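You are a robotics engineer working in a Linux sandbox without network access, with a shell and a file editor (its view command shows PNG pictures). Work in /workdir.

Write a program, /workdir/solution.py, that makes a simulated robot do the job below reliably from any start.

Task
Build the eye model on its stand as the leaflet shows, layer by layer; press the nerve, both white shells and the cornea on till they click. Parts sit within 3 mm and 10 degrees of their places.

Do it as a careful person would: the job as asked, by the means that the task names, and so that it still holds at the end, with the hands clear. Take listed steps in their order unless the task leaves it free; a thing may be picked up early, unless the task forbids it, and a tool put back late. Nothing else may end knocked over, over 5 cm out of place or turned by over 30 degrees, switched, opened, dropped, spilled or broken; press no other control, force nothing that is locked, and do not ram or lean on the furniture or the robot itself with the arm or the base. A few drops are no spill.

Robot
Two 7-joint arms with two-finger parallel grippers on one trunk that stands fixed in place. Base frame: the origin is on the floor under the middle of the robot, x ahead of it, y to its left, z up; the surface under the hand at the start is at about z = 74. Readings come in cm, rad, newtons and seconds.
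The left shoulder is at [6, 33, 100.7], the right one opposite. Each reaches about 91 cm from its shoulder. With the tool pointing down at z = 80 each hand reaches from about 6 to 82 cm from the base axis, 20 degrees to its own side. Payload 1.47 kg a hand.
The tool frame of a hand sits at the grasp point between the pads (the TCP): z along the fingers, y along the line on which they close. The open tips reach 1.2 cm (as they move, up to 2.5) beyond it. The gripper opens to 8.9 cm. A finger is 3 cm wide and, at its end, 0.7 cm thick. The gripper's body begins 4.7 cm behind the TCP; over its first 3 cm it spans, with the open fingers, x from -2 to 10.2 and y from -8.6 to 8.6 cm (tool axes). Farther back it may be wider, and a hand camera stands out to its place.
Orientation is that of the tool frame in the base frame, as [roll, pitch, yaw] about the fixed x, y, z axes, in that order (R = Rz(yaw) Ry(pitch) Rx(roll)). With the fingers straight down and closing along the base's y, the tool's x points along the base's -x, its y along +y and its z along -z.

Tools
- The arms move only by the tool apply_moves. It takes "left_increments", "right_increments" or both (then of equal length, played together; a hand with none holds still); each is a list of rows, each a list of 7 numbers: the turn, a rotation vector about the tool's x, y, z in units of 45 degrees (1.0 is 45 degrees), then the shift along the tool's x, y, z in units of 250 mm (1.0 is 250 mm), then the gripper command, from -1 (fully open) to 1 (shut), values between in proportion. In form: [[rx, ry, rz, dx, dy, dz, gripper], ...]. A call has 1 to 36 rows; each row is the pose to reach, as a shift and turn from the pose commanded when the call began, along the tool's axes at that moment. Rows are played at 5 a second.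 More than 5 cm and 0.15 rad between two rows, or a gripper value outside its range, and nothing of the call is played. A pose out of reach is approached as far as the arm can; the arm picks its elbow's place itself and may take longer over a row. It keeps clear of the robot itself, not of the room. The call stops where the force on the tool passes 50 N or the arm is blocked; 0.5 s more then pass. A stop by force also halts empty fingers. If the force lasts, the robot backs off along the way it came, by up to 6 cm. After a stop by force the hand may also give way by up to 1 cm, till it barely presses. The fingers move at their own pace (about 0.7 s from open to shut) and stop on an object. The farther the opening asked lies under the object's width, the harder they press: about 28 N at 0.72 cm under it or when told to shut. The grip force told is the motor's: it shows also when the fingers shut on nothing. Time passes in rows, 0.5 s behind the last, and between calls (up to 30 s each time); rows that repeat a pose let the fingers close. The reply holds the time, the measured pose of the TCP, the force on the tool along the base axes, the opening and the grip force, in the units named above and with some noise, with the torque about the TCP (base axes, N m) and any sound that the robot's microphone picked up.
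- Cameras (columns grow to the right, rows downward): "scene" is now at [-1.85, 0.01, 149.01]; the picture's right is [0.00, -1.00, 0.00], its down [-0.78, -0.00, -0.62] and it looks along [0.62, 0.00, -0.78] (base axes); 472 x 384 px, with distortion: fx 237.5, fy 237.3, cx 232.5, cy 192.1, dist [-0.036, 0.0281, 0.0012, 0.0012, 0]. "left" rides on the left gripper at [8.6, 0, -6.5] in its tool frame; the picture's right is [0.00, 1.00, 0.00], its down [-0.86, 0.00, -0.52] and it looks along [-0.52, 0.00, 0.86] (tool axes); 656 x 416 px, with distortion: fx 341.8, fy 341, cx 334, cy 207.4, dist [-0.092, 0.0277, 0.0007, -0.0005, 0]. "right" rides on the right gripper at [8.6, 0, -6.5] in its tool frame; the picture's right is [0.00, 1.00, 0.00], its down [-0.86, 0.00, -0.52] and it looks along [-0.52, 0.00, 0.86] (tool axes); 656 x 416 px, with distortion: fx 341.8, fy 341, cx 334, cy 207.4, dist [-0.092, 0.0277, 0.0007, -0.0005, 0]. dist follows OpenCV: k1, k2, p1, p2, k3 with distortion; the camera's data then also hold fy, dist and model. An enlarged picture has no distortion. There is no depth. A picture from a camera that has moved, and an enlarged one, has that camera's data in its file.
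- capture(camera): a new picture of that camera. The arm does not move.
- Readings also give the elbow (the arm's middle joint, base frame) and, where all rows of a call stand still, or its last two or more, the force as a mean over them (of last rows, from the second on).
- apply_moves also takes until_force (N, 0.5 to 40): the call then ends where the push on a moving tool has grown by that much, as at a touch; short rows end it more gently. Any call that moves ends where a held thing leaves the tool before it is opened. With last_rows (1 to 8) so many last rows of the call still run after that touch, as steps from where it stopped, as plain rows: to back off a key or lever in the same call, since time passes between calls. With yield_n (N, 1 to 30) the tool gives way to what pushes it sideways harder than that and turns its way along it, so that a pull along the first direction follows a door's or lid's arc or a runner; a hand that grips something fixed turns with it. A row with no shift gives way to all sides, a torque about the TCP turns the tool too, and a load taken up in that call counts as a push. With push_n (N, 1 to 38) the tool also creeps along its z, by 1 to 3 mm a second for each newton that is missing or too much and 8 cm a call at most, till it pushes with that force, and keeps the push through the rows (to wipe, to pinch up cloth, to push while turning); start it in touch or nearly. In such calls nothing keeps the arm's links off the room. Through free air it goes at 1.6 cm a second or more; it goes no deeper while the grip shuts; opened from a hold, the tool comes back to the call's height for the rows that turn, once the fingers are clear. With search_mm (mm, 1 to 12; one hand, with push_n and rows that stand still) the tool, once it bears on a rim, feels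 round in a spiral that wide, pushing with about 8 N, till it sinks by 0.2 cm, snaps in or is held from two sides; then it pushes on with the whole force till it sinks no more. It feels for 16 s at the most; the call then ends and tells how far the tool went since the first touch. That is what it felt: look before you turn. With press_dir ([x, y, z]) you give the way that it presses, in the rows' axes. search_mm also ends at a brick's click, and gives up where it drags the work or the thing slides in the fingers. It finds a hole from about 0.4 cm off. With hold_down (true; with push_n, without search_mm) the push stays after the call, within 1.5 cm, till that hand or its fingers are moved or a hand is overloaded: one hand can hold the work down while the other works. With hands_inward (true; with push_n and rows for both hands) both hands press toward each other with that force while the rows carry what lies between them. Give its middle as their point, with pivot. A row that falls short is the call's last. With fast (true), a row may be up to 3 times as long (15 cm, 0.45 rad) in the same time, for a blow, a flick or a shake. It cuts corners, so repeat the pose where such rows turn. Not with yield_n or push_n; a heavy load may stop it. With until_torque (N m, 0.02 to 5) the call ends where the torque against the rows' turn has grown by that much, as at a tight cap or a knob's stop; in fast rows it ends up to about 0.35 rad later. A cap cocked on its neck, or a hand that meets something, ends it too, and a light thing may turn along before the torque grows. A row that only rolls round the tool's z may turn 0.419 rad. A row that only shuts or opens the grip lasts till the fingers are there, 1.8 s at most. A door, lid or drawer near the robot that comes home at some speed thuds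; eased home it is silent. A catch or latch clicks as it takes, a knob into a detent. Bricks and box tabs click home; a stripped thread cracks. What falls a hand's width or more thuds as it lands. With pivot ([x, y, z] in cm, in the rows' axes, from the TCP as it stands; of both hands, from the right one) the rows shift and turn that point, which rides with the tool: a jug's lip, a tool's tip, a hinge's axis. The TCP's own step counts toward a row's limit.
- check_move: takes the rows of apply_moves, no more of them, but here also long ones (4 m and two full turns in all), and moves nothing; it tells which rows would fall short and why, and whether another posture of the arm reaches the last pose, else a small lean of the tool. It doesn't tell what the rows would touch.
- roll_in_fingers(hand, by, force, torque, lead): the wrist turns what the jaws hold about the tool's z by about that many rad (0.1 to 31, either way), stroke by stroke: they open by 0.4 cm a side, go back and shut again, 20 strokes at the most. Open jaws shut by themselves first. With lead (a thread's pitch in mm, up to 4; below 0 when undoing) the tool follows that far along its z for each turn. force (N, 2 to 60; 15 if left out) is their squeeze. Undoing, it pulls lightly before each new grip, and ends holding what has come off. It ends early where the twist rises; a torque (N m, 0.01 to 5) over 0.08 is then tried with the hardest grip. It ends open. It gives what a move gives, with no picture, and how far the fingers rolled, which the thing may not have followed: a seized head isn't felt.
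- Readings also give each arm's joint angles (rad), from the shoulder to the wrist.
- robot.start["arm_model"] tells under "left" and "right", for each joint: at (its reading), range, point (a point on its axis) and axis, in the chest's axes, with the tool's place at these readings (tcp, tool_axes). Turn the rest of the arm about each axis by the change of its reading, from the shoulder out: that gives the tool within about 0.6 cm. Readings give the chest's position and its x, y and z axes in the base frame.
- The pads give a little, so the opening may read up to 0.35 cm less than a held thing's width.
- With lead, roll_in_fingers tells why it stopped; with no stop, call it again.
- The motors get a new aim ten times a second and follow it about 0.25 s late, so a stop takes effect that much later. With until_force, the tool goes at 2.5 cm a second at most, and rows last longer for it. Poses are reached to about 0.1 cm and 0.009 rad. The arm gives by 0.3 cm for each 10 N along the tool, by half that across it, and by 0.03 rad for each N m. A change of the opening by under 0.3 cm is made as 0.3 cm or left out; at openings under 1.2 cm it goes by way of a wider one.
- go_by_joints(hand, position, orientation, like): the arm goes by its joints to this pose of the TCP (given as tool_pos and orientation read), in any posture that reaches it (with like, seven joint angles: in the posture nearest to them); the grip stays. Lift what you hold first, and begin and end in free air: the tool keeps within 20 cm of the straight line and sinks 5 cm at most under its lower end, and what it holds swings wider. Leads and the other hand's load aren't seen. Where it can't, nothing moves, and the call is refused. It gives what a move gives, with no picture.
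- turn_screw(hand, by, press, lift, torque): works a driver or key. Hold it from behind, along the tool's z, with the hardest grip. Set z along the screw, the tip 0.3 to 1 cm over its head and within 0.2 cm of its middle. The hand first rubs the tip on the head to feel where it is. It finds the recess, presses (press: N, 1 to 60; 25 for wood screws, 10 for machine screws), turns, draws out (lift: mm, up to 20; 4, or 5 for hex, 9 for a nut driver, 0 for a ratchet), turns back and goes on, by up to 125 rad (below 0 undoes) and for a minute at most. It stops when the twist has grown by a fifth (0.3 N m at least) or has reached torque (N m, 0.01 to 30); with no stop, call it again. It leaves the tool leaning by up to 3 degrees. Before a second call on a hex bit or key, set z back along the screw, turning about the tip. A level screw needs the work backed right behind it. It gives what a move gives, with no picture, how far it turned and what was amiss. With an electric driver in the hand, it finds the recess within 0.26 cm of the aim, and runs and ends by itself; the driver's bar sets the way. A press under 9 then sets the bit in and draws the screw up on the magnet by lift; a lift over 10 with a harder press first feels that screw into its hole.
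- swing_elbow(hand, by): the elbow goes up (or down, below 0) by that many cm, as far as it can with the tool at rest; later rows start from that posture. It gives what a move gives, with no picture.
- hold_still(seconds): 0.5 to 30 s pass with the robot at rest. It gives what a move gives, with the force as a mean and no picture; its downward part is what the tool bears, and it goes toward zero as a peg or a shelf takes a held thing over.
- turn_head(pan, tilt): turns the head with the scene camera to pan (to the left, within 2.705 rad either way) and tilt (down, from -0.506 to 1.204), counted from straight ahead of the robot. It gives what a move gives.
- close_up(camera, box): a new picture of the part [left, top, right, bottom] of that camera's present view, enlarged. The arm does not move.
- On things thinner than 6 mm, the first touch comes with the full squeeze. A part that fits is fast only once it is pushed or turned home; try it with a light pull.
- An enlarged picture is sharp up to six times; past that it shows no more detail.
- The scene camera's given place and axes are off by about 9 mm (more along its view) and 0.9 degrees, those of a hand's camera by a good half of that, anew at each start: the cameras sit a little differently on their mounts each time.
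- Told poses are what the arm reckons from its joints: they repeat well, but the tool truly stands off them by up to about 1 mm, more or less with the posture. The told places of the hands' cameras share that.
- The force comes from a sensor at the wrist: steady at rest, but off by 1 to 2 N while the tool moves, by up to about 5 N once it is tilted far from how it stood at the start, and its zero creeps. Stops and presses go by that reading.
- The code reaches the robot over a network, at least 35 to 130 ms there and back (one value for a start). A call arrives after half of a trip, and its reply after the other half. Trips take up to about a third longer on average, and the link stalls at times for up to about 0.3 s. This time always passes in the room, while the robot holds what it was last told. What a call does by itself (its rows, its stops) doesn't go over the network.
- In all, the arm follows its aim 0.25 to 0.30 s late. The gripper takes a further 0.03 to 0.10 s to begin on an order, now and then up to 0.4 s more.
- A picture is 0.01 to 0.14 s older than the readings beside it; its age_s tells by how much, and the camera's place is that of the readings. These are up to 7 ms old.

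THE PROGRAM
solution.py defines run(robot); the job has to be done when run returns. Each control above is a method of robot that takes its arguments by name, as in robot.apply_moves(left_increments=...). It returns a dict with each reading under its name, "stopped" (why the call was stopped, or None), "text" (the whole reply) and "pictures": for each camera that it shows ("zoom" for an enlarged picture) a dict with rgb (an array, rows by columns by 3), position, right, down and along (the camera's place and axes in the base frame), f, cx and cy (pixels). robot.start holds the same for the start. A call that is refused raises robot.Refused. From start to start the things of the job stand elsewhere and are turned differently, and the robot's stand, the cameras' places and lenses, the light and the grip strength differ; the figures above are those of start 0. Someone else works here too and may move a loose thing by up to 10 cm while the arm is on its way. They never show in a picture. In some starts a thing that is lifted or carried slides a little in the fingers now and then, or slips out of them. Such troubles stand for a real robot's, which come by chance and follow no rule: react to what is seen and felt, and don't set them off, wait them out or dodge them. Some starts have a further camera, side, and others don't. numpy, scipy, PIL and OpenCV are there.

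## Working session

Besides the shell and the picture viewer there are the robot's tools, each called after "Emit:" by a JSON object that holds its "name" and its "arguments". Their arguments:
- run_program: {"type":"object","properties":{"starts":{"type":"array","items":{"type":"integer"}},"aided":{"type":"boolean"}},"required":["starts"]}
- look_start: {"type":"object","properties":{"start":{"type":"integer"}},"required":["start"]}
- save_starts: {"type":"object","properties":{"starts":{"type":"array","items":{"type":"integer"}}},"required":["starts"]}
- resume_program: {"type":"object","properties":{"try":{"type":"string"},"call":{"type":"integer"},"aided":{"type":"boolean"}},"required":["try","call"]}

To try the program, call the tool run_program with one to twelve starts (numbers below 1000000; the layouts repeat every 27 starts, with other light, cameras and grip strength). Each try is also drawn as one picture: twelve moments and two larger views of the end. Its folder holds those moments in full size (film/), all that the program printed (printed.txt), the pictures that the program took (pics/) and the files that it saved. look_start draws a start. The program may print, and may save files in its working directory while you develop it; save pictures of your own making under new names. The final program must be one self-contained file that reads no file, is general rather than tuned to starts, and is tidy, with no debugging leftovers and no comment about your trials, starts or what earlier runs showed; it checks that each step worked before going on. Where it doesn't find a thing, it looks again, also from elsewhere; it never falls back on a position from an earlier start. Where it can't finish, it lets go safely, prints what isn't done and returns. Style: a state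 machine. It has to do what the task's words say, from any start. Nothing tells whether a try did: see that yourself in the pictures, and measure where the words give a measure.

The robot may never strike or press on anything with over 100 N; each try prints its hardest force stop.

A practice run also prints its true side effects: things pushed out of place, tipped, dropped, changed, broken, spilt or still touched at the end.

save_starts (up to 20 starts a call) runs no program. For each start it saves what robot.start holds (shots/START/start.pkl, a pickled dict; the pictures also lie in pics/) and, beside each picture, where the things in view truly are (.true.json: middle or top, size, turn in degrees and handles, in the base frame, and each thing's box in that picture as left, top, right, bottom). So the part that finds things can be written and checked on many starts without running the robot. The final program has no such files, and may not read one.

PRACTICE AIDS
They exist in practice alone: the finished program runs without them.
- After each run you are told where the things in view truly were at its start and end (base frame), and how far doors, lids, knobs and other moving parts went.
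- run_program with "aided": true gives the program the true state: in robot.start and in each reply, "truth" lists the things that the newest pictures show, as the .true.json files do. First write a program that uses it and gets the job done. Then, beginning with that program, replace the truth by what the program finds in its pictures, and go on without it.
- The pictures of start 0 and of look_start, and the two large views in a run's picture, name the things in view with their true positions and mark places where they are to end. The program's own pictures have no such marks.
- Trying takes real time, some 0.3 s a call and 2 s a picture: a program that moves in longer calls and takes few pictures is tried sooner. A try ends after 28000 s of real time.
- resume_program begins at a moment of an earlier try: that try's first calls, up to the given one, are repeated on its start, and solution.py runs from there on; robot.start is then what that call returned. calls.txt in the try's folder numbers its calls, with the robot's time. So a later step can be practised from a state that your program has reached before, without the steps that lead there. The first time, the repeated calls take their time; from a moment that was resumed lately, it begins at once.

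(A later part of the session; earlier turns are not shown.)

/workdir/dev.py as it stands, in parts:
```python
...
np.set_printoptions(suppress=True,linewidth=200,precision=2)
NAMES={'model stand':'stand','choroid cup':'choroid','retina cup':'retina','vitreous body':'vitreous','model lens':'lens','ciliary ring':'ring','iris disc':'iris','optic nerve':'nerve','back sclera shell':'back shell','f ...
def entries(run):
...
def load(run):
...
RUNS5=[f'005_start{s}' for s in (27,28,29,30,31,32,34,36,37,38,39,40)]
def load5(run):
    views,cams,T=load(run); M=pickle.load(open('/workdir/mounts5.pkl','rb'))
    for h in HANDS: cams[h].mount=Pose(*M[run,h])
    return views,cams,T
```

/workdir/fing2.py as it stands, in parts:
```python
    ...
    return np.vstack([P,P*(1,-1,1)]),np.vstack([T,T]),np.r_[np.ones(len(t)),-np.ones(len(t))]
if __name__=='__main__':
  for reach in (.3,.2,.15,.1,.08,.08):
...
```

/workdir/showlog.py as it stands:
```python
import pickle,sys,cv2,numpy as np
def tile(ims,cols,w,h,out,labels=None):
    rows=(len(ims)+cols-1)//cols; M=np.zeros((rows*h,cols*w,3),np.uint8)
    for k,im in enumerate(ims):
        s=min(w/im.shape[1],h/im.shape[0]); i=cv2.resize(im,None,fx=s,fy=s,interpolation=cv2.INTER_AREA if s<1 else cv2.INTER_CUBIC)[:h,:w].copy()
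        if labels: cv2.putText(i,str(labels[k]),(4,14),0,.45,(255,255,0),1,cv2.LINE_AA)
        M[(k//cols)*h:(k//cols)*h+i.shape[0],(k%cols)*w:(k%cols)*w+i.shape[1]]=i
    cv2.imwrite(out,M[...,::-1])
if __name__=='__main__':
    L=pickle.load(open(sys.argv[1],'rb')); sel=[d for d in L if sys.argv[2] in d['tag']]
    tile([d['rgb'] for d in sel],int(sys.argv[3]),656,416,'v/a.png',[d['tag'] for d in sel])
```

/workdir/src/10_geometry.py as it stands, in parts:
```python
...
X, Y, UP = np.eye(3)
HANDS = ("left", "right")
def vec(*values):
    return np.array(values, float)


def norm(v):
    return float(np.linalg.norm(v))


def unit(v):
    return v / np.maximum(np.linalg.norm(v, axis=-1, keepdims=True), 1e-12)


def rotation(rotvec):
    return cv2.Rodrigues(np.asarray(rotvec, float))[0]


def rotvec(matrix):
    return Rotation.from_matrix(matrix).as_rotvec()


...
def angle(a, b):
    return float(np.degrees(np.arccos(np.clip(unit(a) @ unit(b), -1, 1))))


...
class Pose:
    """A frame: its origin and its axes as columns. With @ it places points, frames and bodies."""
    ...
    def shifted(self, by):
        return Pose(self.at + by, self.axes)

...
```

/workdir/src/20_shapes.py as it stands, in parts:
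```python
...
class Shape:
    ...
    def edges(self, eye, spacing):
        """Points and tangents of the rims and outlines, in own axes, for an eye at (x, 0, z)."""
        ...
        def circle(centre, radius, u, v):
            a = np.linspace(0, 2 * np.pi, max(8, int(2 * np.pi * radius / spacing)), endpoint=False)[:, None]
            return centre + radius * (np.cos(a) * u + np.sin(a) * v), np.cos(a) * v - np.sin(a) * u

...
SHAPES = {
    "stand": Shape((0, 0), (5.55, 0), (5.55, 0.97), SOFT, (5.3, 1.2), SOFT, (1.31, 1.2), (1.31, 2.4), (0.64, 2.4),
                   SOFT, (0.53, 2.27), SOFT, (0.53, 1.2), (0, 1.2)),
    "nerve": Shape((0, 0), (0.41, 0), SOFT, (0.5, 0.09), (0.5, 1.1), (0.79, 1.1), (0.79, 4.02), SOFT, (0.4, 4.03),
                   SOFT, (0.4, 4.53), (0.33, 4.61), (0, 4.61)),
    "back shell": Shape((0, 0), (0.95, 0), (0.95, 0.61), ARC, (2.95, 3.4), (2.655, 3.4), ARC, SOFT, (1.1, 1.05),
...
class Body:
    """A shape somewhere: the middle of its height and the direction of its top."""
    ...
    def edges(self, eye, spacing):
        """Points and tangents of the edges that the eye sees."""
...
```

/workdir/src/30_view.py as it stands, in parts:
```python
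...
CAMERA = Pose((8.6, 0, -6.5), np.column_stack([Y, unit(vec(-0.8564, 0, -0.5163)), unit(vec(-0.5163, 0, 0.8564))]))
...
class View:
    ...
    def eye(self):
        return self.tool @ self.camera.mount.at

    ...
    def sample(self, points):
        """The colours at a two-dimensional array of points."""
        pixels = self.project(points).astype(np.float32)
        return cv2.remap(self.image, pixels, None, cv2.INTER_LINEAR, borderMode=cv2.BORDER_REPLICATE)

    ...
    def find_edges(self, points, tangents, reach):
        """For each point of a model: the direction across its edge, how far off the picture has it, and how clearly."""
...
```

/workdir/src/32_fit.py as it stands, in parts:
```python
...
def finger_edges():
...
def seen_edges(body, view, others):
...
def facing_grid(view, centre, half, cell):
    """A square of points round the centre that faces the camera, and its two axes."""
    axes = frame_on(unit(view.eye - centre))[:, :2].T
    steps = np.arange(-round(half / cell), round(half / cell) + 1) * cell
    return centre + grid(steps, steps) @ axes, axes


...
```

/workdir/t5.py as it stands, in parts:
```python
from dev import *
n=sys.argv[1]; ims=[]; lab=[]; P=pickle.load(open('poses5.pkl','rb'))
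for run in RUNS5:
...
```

View /workdir/v/a.png

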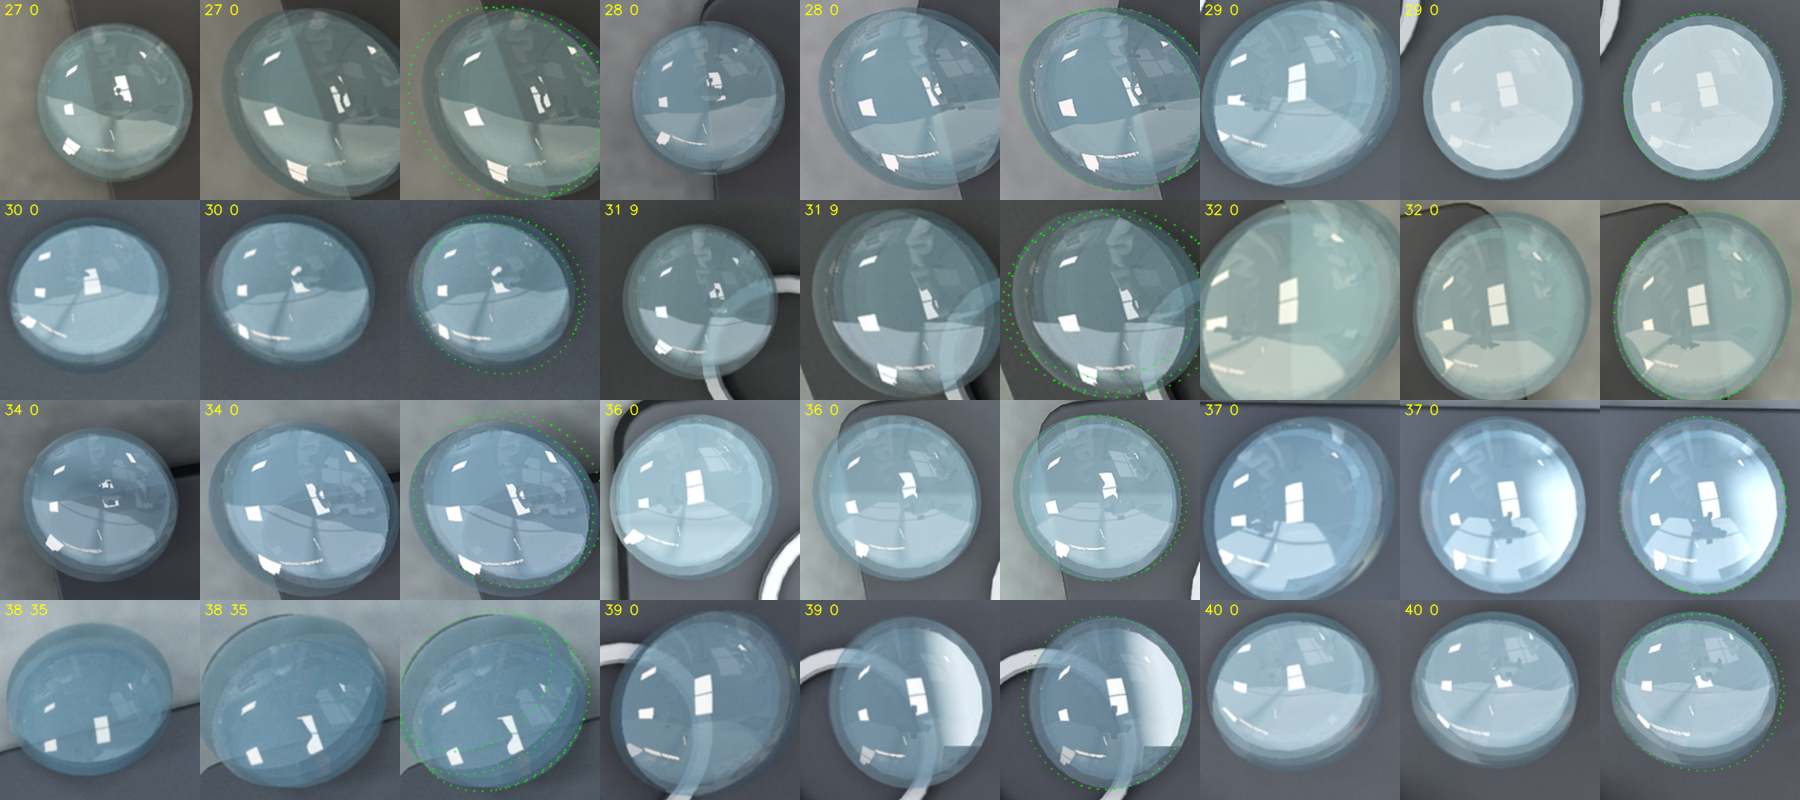

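View /workdir/v/b.png

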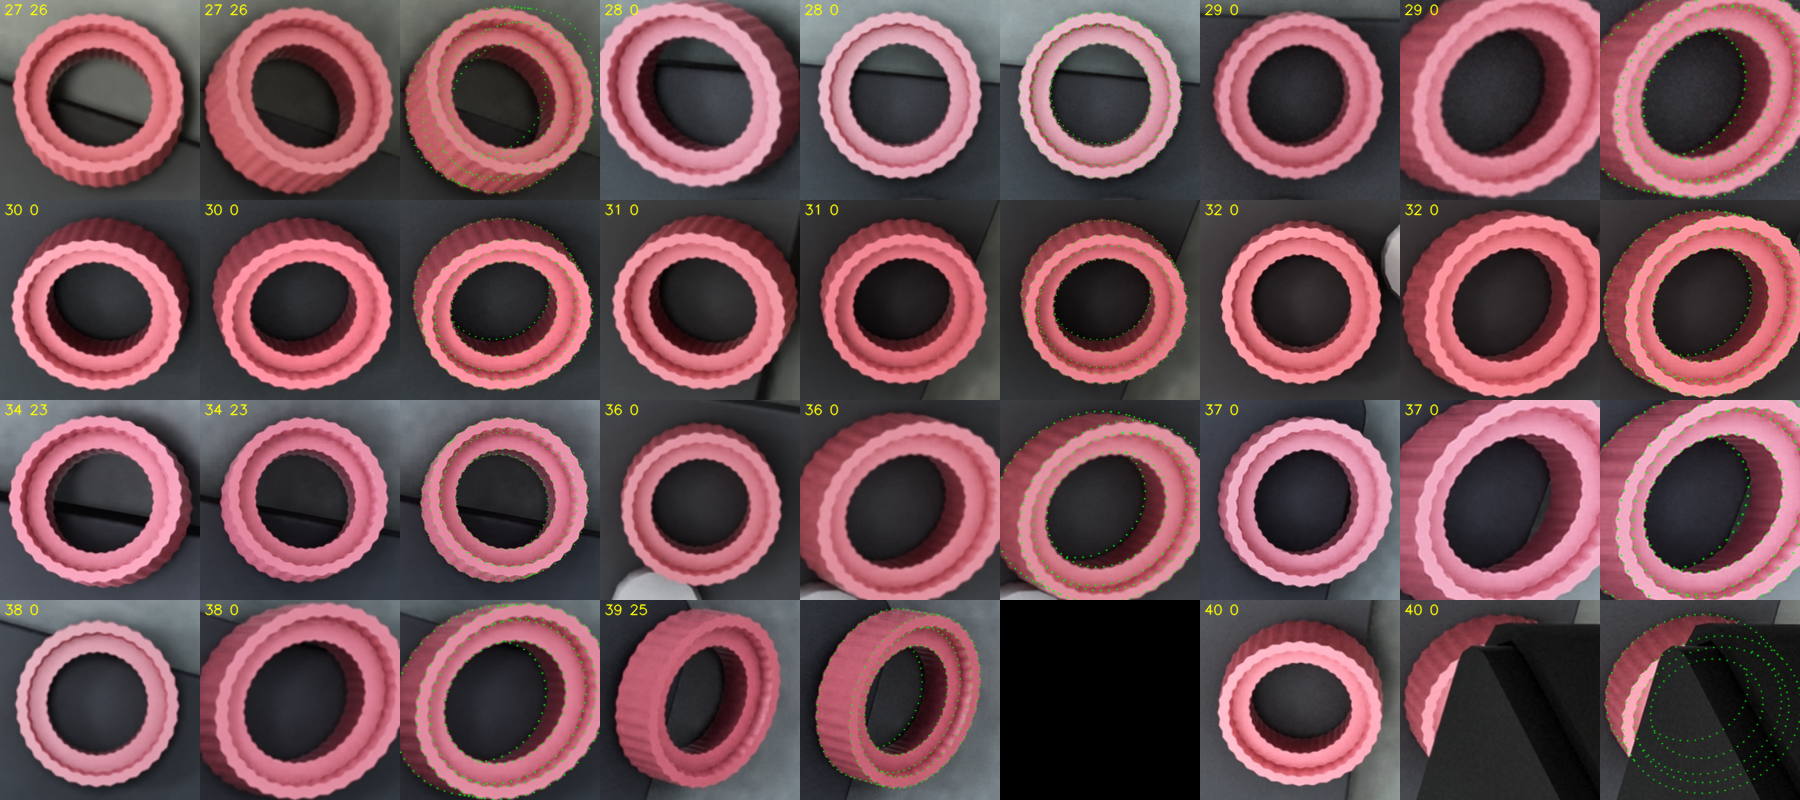

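```bash
cd /workdir; cat > ba3.py <<'E'
from dev import *
P5=pickle.load(open('poses5.pkl','rb'))
USE=['stand','back shell','choroid','retina','front shell','iris','lens','nerve']
def ba(run,h,views,cams,T,fw=0.0):
    cam=cams[h]; B={}; obs=[]
    for v in views:
        if v.side!=h: continue
        n='stand' if 'stand' in v.tag else v.tag[8:]
        if n in USE and n in T:
            c=vec(*T[n]['centre'])
            if n not in B: B[n]=Body(n,c) if T[n]['tilt']==0 else Body(n,c,P5[run,n][1])
            if n in('iris','lens','stand') or T[n]['tilt']==0 or P5[run,n][2]>.65: obs.append((v,n,['survey0','survey1','close s'].index(v.tag[:7])))
    for v in views:
        if v.side==h and not hasattr(v,'tool0'): v.tool0=v.tool
    names=list(B); N=6+3+9+6*len(names); off=np.zeros(12); B0=dict(B)
    pr=np.r_[[.6]*3,[.015]*3,[.1]*3,[.02]*9]
    for n in names: pr=np.r_[pr,[.04]*3,[.1 if T[n]['tilt'] else .001]*3]
    for reach in (.4,.3,.25,.2,.15,.12,.1,.1,.1):
        H=np.diag(1/pr**2); cur=np.r_[cam.mount.at-CAMERA.at,rotvec(cam.mount.axes@CAMERA.axes.T),off]
        for n in names: cur=np.r_[cur,B[n].centre-B0[n].centre,np.cross(B0[n].axis,B[n].axis)]
        g=-cur/pr**2; out=[]
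        for v,n,k in obs:
            v.tool=v.tool0.shifted(off[:3]+off[3+3*k:6+3*k]); b=B[n]
            P,Tn=seen_edges(b,v,[x for x in B.values() if x is not b])
            if len(P)<8: continue
            A,m,c=v.find_edges(P,Tn,reach); J=np.zeros((len(P),N))
            J[:,:6]=-np.hstack([A@v.tool.axes,np.cross(P-v.eye,A)@v.tool.axes]); J[:,6:9]=-A; J[:,9+3*k:12+3*k]=-A
            i=18+6*names.index(n); J[:,i:i+6]=np.hstack([A,np.cross(P-b.centre,A)])
            W=J.T*c/(1+(m/max(reach/4,.02))**2)/.05**2; H+=W@J; g+=W@m; out.append((v,b,P,A,m,c))
        if fw:
            F=finger_edges()
            for v in views:
                if v.side==h and v.wide:
                    P,Tn=v.tool@F[0],F[1]@v.tool.axes.T; A,m,c=v.find_edges(P,Tn,min(reach,.15)); J=np.zeros((len(P),N))
                    J[:,:6]=-np.hstack([A@v.tool.axes,np.cross(P-v.eye,A)@v.tool.axes]); W=J.T*c**2/(1+(m/.02)**2)/.05**2*fw; H+=W@J; g+=W@m
        x=np.linalg.solve(H,g); cam.mount=Pose(cam.mount.at+x[:3],rotation(x[3:6])@cam.mount.axes); off+=x[6:18]
        for j,n in enumerate(names): i=18+6*j; B[n]=Body(n,B[n].centre+x[i:i+3],rotation(x[i+3:i+6])@B[n].axis)
    for v in views:
        if v.side==h: k=0 if v.tag[:7]=='survey0' else 1 if v.tag[:7]=='survey1' else 2; v.tool=v.tool0.shifted(off[:3]+off[3+3*k:6+3*k])
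    return out,off,np.sqrt(np.diag(np.linalg.inv(H)))[:6]
def profile_report(out):
    from collections import defaultdict
    D=defaultdict(list)
    for v,b,P,A,m,c in out:
        o=P-b.centre; z=o@b.axis; rad=o-z[:,None]*b.axis; r=np.linalg.norm(rad,axis=1); J=np.column_stack([(unit(rad)*A).sum(1),A@b.axis]); z=z+b.shape.height/2
        done=np.zeros(len(P),bool)
        for rim in b.shape.rims:
            k=np.hypot(r-rim[0],z-rim[1])<1e-4; done|=k; D[b.name,rim].append((J[k],m[k],c[k]))
        D[b.name,(9,9)].append((J[~done],m[~done],c[~done]))
    for (n,rim),l in sorted(D.items()):
        J,m,c=[np.concatenate(x) for x in zip(*l)]
        if len(m)<20: continue
        x=np.zeros(2)
        for _ in range(8): w=c/(1+((m-J@x)/.02)**2); x=np.linalg.solve(J.T@(J*w[:,None])+np.eye(2)*2,J.T@(w*m))
        print('%-12s'%n,rim,len(m),'dr %.3f dz %.3f'%tuple(x),'clear %.2f'%c.mean(),'mad %.3f'%np.median(np.abs(m-J@x)[c>.3]))
if __name__=='__main__':
    ALL=[]; M={}; fw=float(sys.argv[1])
    for run in RUNS5:
        views,cams,T=load5(run)
        for h in HANDS:
            m=cams[h].mount; out,off,sd=ba(run,h,views,cams,T,fw); m2=cams[h].mount; M[run,h]=(m2.at,m2.axes,off)
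            for v,*_ in out: v.image=v.rgb=None
            ALL+=out
            print(run[9:],h[0],m2.at-m.at,np.degrees(rotvec(m2.axes@m.axes.T)),'off',off[:3],'%.2f'%np.abs(off[3:]).max(),'sd',sd[:3],np.degrees(sd[3:]))
    pickle.dump(M,open('ba3.pkl','wb')); profile_report(ALL)
E
python ba3.py 0
```

```text
27 l [-0.22  0.   -0.07] [ 0.1   0.34 -0.06] off [-0.07 -0.01  0.04] 0.02 sd [0.09 0.11 0.1 ] [0.05 0.09 0.06]
27 r [-0.04 -0.23  0.11] [-0.01 -0.06  0.1 ] off [-0.08  0.02  0.03] 0.02 sd [0.09 0.1  0.1 ] [0.05 0.08 0.06]
28 l [-0.19  0.01 -0.04] [ 0.14  0.01 -0.04] off [-0.06 -0.02  0.01] 0.02 sd [0.09 0.11 0.11] [0.05 0.09 0.06]
28 r [ 0.   -0.16 -0.03] [-0.02 -0.14 -0.  ] off [-0.06  0.01  0.01] 0.02 sd [0.09 0.1  0.1 ] [0.05 0.08 0.06]
29 l [-0.19  0.08 -0.03] [0.01 0.04 0.05] off [-0.06 -0.03  0.01] 0.02 sd [0.09 0.11 0.1 ] [0.05 0.08 0.07]
29 r [ 0.02 -0.04  0.03] [-0.03 -0.17  0.13] off [-0.04 -0.01  0.04] 0.01 sd [0.11 0.11 0.11] [0.06 0.13 0.07]
30 l [ 0.01  0.03 -0.06] [0.06 0.08 0.02] off [-0.04 -0.01 -0.08] 0.01 sd [0.09 0.11 0.1 ] [0.05 0.07 0.06]
30 r [-0.03  0.12 -0.03] [-0.02 -0.02  0.03] off [-0.05  0.02 -0.01] 0.01 sd [0.09 0.11 0.11] [0.05 0.09 0.06]
31 l [-0.05 -0.07 -0.17] [0.08 0.23 0.03] off [-0.03  0.   -0.08] 0.02 sd [0.1  0.1  0.11] [0.06 0.09 0.07]
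31 r [ 0.06 -0.05  0.09] [-0.04 -0.22 -0.07] off [-0.09  0.01  0.04] 0.01 sd [0.09 0.11 0.11] [0.05 0.09 0.07]
32 l [-0.12 -0.01  0.13] [ 0.11  0.05 -0.11] off [-0.07 -0.   -0.03] 0.02 sd [0.09 0.11 0.1 ] [0.05 0.08 0.07]
32 r [ 0.14 -0.04  0.06] [ 0.05 -0.16 -0.01] off [-0.04  0.01  0.05] 0.01 sd [0.1  0.11 0.1 ] [0.06 0.1  0.07]
34 l [-0.09 -0.12  0.01] [-0.09 -0.03 -0.12] off [-0.05 -0.02 -0.02] 0.02 sd [0.09 0.11 0.12] [0.06 0.1  0.07]
34 r [0.09 0.   0.1 ] [-0.23 -0.02  0.14] off [-0.   -0.01 -0.01] 0.01 sd [0.11 0.11 0.12] [0.07 0.1  0.08]
36 l [-0.03  0.02  0.02] [ 0.2   0.15 -0.25] off [-0.06  0.   -0.03] 0.03 sd [0.09 0.1  0.11] [0.05 0.08 0.06]
36 r [ 0.    0.12 -0.01] [ 0.02 -0.12  0.06] off [-0.05  0.01  0.  ] 0.01 sd [0.09 0.11 0.11] [0.06 0.09 0.06]
37 l [-0.07  0.01  0.  ] [0.08 0.04 0.  ] off [-0.07 -0.03 -0.02] 0.03 sd [0.09 0.11 0.1 ] [0.06 0.09 0.07]
37 r [ 0.07 -0.06 -0.03] [ 0.05 -0.03 -0.18] off [-0.02  0.   -0.05] 0.02 sd [0.1 0.1 0.1] [0.05 0.1  0.07]
38 l [-0.04  0.07  0.04] [ 0.09  0.01 -0.03] off [-0.07 -0.01  0.01] 0.03 sd [0.09 0.1  0.1 ] [0.05 0.09 0.07]
38 r [-0.07  0.13 -0.12] [-0.06 -0.17 -0.09] off [-0.04  0.    0.01] 0.03 sd [0.09 0.1  0.1 ] [0.05 0.09 0.07]
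39 l [-0.12  0.02  0.  ] [ 0.01  0.1  -0.03] off [-0.02 -0.   -0.08] 0.03 sd [0.09 0.1  0.1 ] [0.05 0.08 0.07]
39 r [ 0.05 -0.14 -0.12] [ 0.08 -0.03 -0.07] off [-0.05  0.02 -0.01] 0.02 sd [0.1  0.11 0.11] [0.06 0.09 0.06]
40 l [-0.    0.    0.07] [ 0.04 -0.03 -0.07] off [-0.09 -0.01  0.01] 0.02 sd [0.09 0.1  0.1 ] [0.05 0.08 0.06]
40 r [0.03 0.1  0.08] [ 0.08 -0.28 -0.11] off [-0.04  0.02 -0.04] 0.02 sd [0.09 0.11 0.11] [0.05 0.09 0.06]
back shell   (0.95, 0) 96 dr 0.013 dz 0.006 clear 0.99 mad 0.008
back shell   (0.95, 0.61) 57 dr -0.002 dz 0.017 clear 0.75 mad 0.032
back shell   (2.655, 3.4) 2067 dr 0.005 dz 0.001 clear 0.83 mad 0.003
back shell   (2.95, 3.4) 2392 dr 0.003 dz -0.001 clear 0.97 mad 0.003
back shell   (9, 9) 1147 dr -0.003 dz -0.010 clear 0.99 mad 0.004
choroid      (2.37, 2.7) 2134 dr 0.011 dz 0.024 clear 0.99 mad 0.010
choroid      (2.595, 2.7) 2318 dr 0.006 dz -0.040 clear 0.98 mad 0.015
choroid      (9, 9) 1205 dr -0.003 dz -0.042 clear 0.96 mad 0.018
front shell  (1.345, 2.63) 1083 dr -0.008 dz 0.000 clear 0.99 mad 0.004
front shell  (1.35, 2.3) 536 dr -0.002 dz 0.002 clear 0.99 mad 0.003
front shell  (2.655, 0) 210 dr 0.013 dz 0.009 clear 0.92 mad 0.006
front shell  (2.955, 0) 1309 dr -0.002 dz -0.005 clear 0.99 mad 0.003
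front shell  (9, 9) 1335 dr -0.002 dz 0.002 clear 0.99 mad 0.002
iris         (0.51, 0) 292 dr -0.004 dz -0.022 clear 0.98 mad 0.016
iris         (0.51, 0.4) 581 dr 0.002 dz 0.006 clear 0.99 mad 0.003
iris         (1.378, 0) 798 dr -0.015 dz -0.060 clear 0.97 mad 0.020
iris         (1.378, 0.4) 1572 dr 0.004 dz 0.009 clear 0.99 mad 0.003
iris         (9, 9) 141 dr -0.001 dz -0.000 clear 0.99 mad 0.005
lens         (1.055, 0.26) 636 dr -0.006 dz 0.004 clear 1.00 mad 0.004
lens         (1.055, 0.66) 1296 dr -0.000 dz -0.002 clear 0.99 mad 0.004
lens         (9, 9) 144 dr -0.002 dz -0.000 clear 1.00 mad 0.004
nerve        (0.33, 4.61) 153 dr -0.008 dz 0.014 clear 0.98 mad 0.009
nerve        (0.41, 0) 189 dr 0.001 dz 0.016 clear 0.94 mad 0.006
nerve        (0.5, 1.1) 75 dr 0.007 dz -0.006 clear 0.84 mad 0.017
nerve        (0.79, 1.1) 314 dr -0.024 dz -0.017 clear 0.85 mad 0.015
nerve        (0.79, 4.02) 350 dr -0.058 dz -0.017 clear 0.91 mad 0.016
nerve        (9, 9) 882 dr -0.002 dz 0.009 clear 0.99 mad 0.004
retina       (1.03, 0) 22 dr 0.010 dz -0.017 clear 1.00 mad 0.003
retina       (2.06, 2.7) 1391 dr -0.005 dz 0.041 clear 0.96 mad 0.007
retina       (2.295, 2.7) 1559 dr -0.001 dz -0.035 clear 0.94 mad 0.007
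retina       (9, 9) 879 dr -0.003 dz -0.011 clear 0.95 mad 0.005
stand        (0.64, 2.4) 1235 dr -0.012 dz 0.052 clear 0.91 mad 0.010
stand        (1.31, 2.4) 2526 dr -0.013 dz -0.003 clear 0.99 mad 0.012
stand        (5.55, 0) 2334 dr 0.007 dz 0.008 clear 0.99 mad 0.010
stand        (5.55, 0.97) 6592 dr 0.003 dz -0.007 clear 0.98 mad 0.008
stand        (9, 9) 927 dr -0.011 dz 0.004 clear 0.98 mad 0.020
```

```bash
cd /workdir; cat >> dev.py <<'E'
def loadba(run):
    views,cams,T=load(run); M=pickle.load(open('/workdir/ba3.pkl','rb'))
    for h in HANDS: cams[h].mount=Pose(*M[run,h][:2])
    for v in views:
        off=M[run,v.side][2]; k=0 if v.tag[:7]=='survey0' else 1 if v.tag[:7]=='survey1' else 2; v.tool=v.tool.shifted(off[:3]+off[3+3*k:6+3*k])
    return views,cams,T
def facing(v,b,half,size=400,dots=True):
    P,ax=facing_grid(v,b.centre,half,2*half/size); im=np.clip(v.sample(P)-14,0,255).astype(np.uint8).copy()
    if dots:
        E=b.edges(v.eye,.15)[0]; t=unit(v.eye-b.centre); F=(E-b.centre)@ax.T*(norm(v.eye-b.centre)/((v.eye-E)@t))[:,None]/(2*half/size)+len(P)//2
        for u in F: cv2.circle(im,(int(u[1]*16),int(u[0]*16)),20,(0,255,0),-1,cv2.LINE_AA,4)
    return im
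E
cat > t6.py <<'E'
from dev import *
ims=[];lab=[]
for n,l in (('ring',(29,36,38,37)),('cornea',(28,29,34,37)),('vitreous',(27,38,29,32))):
  for s in l:
    views,cams,T=loadba(f'005_start{s}'); c=vec(*T[n]['centre']); c[2]=74.8+SHAPES[n].height/2
    vs=[v for v in views if v.tag[8:]==n]; b=Body(n,c)
    v=max(vs,key=lambda v:angle(v.eye-c,UP)); ims.append(facing(v,b,SHAPES[n].reach*1.15)); lab.append('%d %.0f'%(s,angle(v.eye-c,UP)))
tile(ims,4,400,400,'v/a.png',lab)
E
python t6.py
```

```text
(no output)
```

View /workdir/v/a.png

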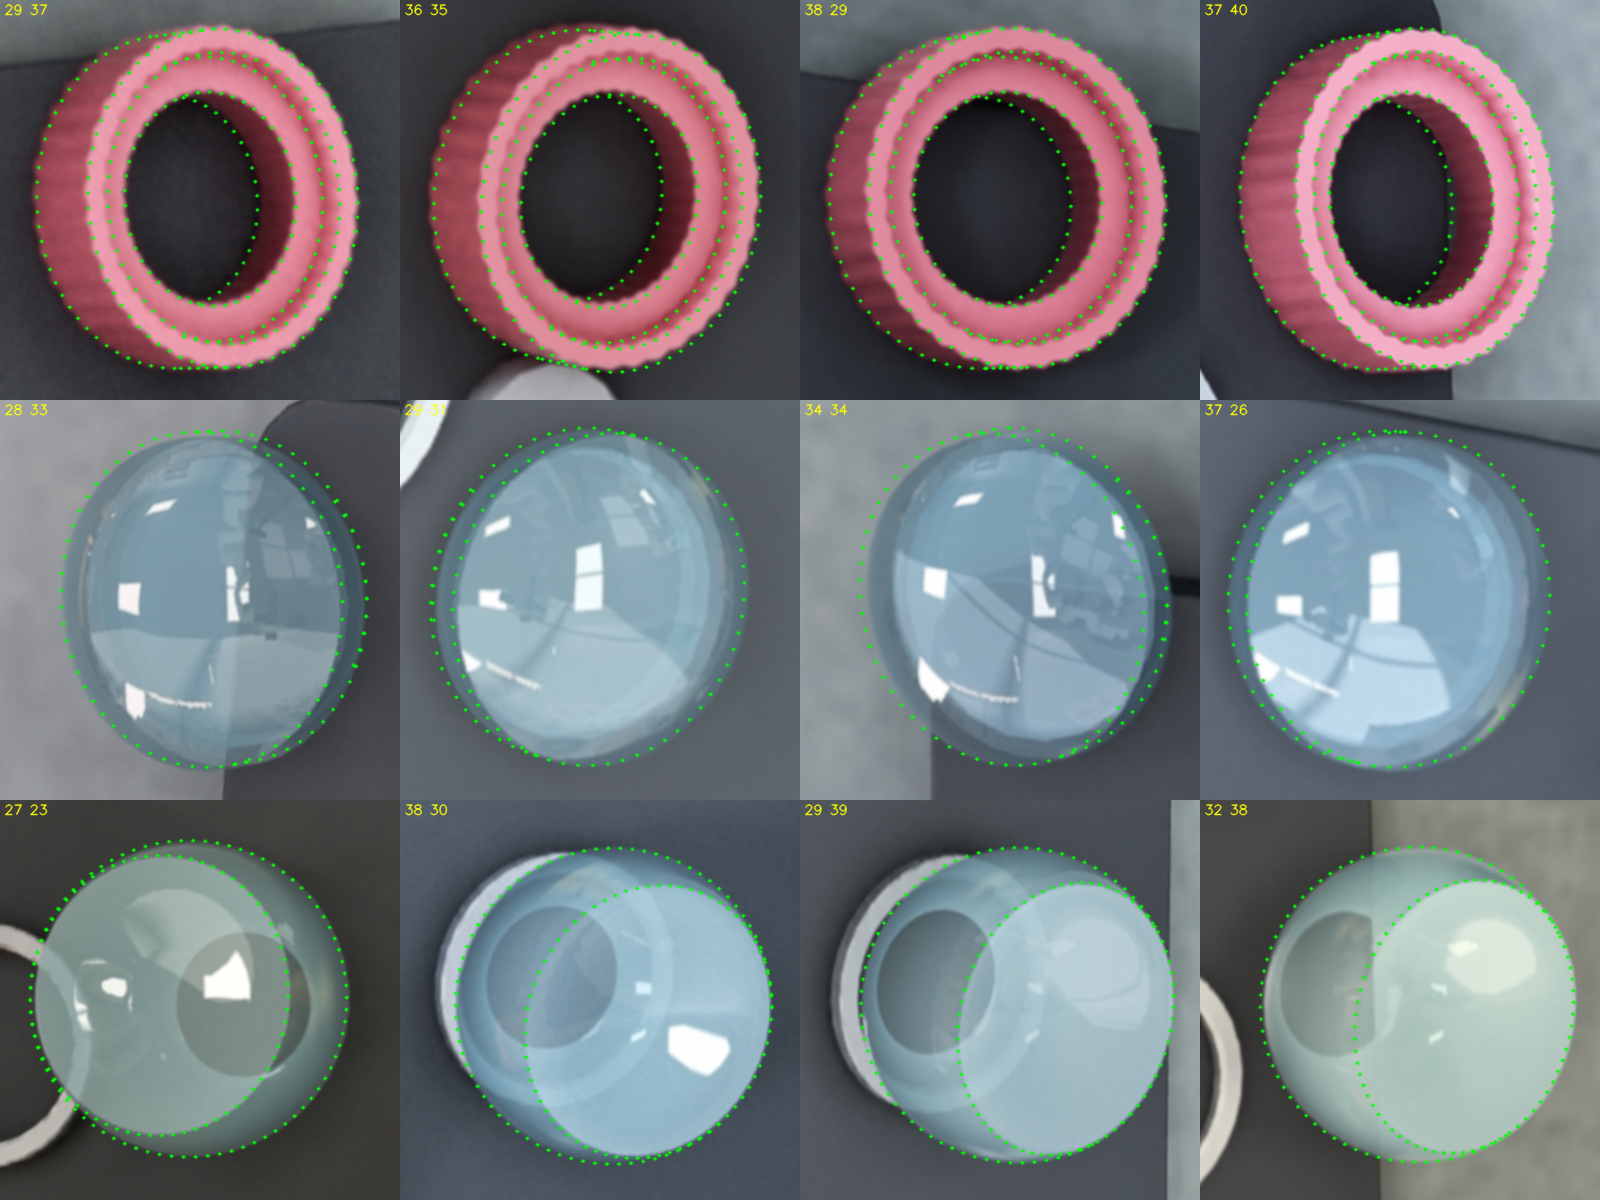

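```bash
cd /workdir; python - <<'E'
import pickle,cv2,numpy as np
from showlog import tile
ims=[]
for s in (8,6):
    for d in pickle.load(open(f'runs/004_start{s}/log.pkl','rb')):
        if 'cornea' in d['tag']:
            im=d['rgb'][:,130:520].astype(float); lo,hi=np.percentile(im,[2,93]); ims.append(np.clip((im-lo)/(hi-lo)*255,0,255).astype(np.uint8))
tile(ims,4,480,515,'v/a.png')
E
```

```text
(no output)
```

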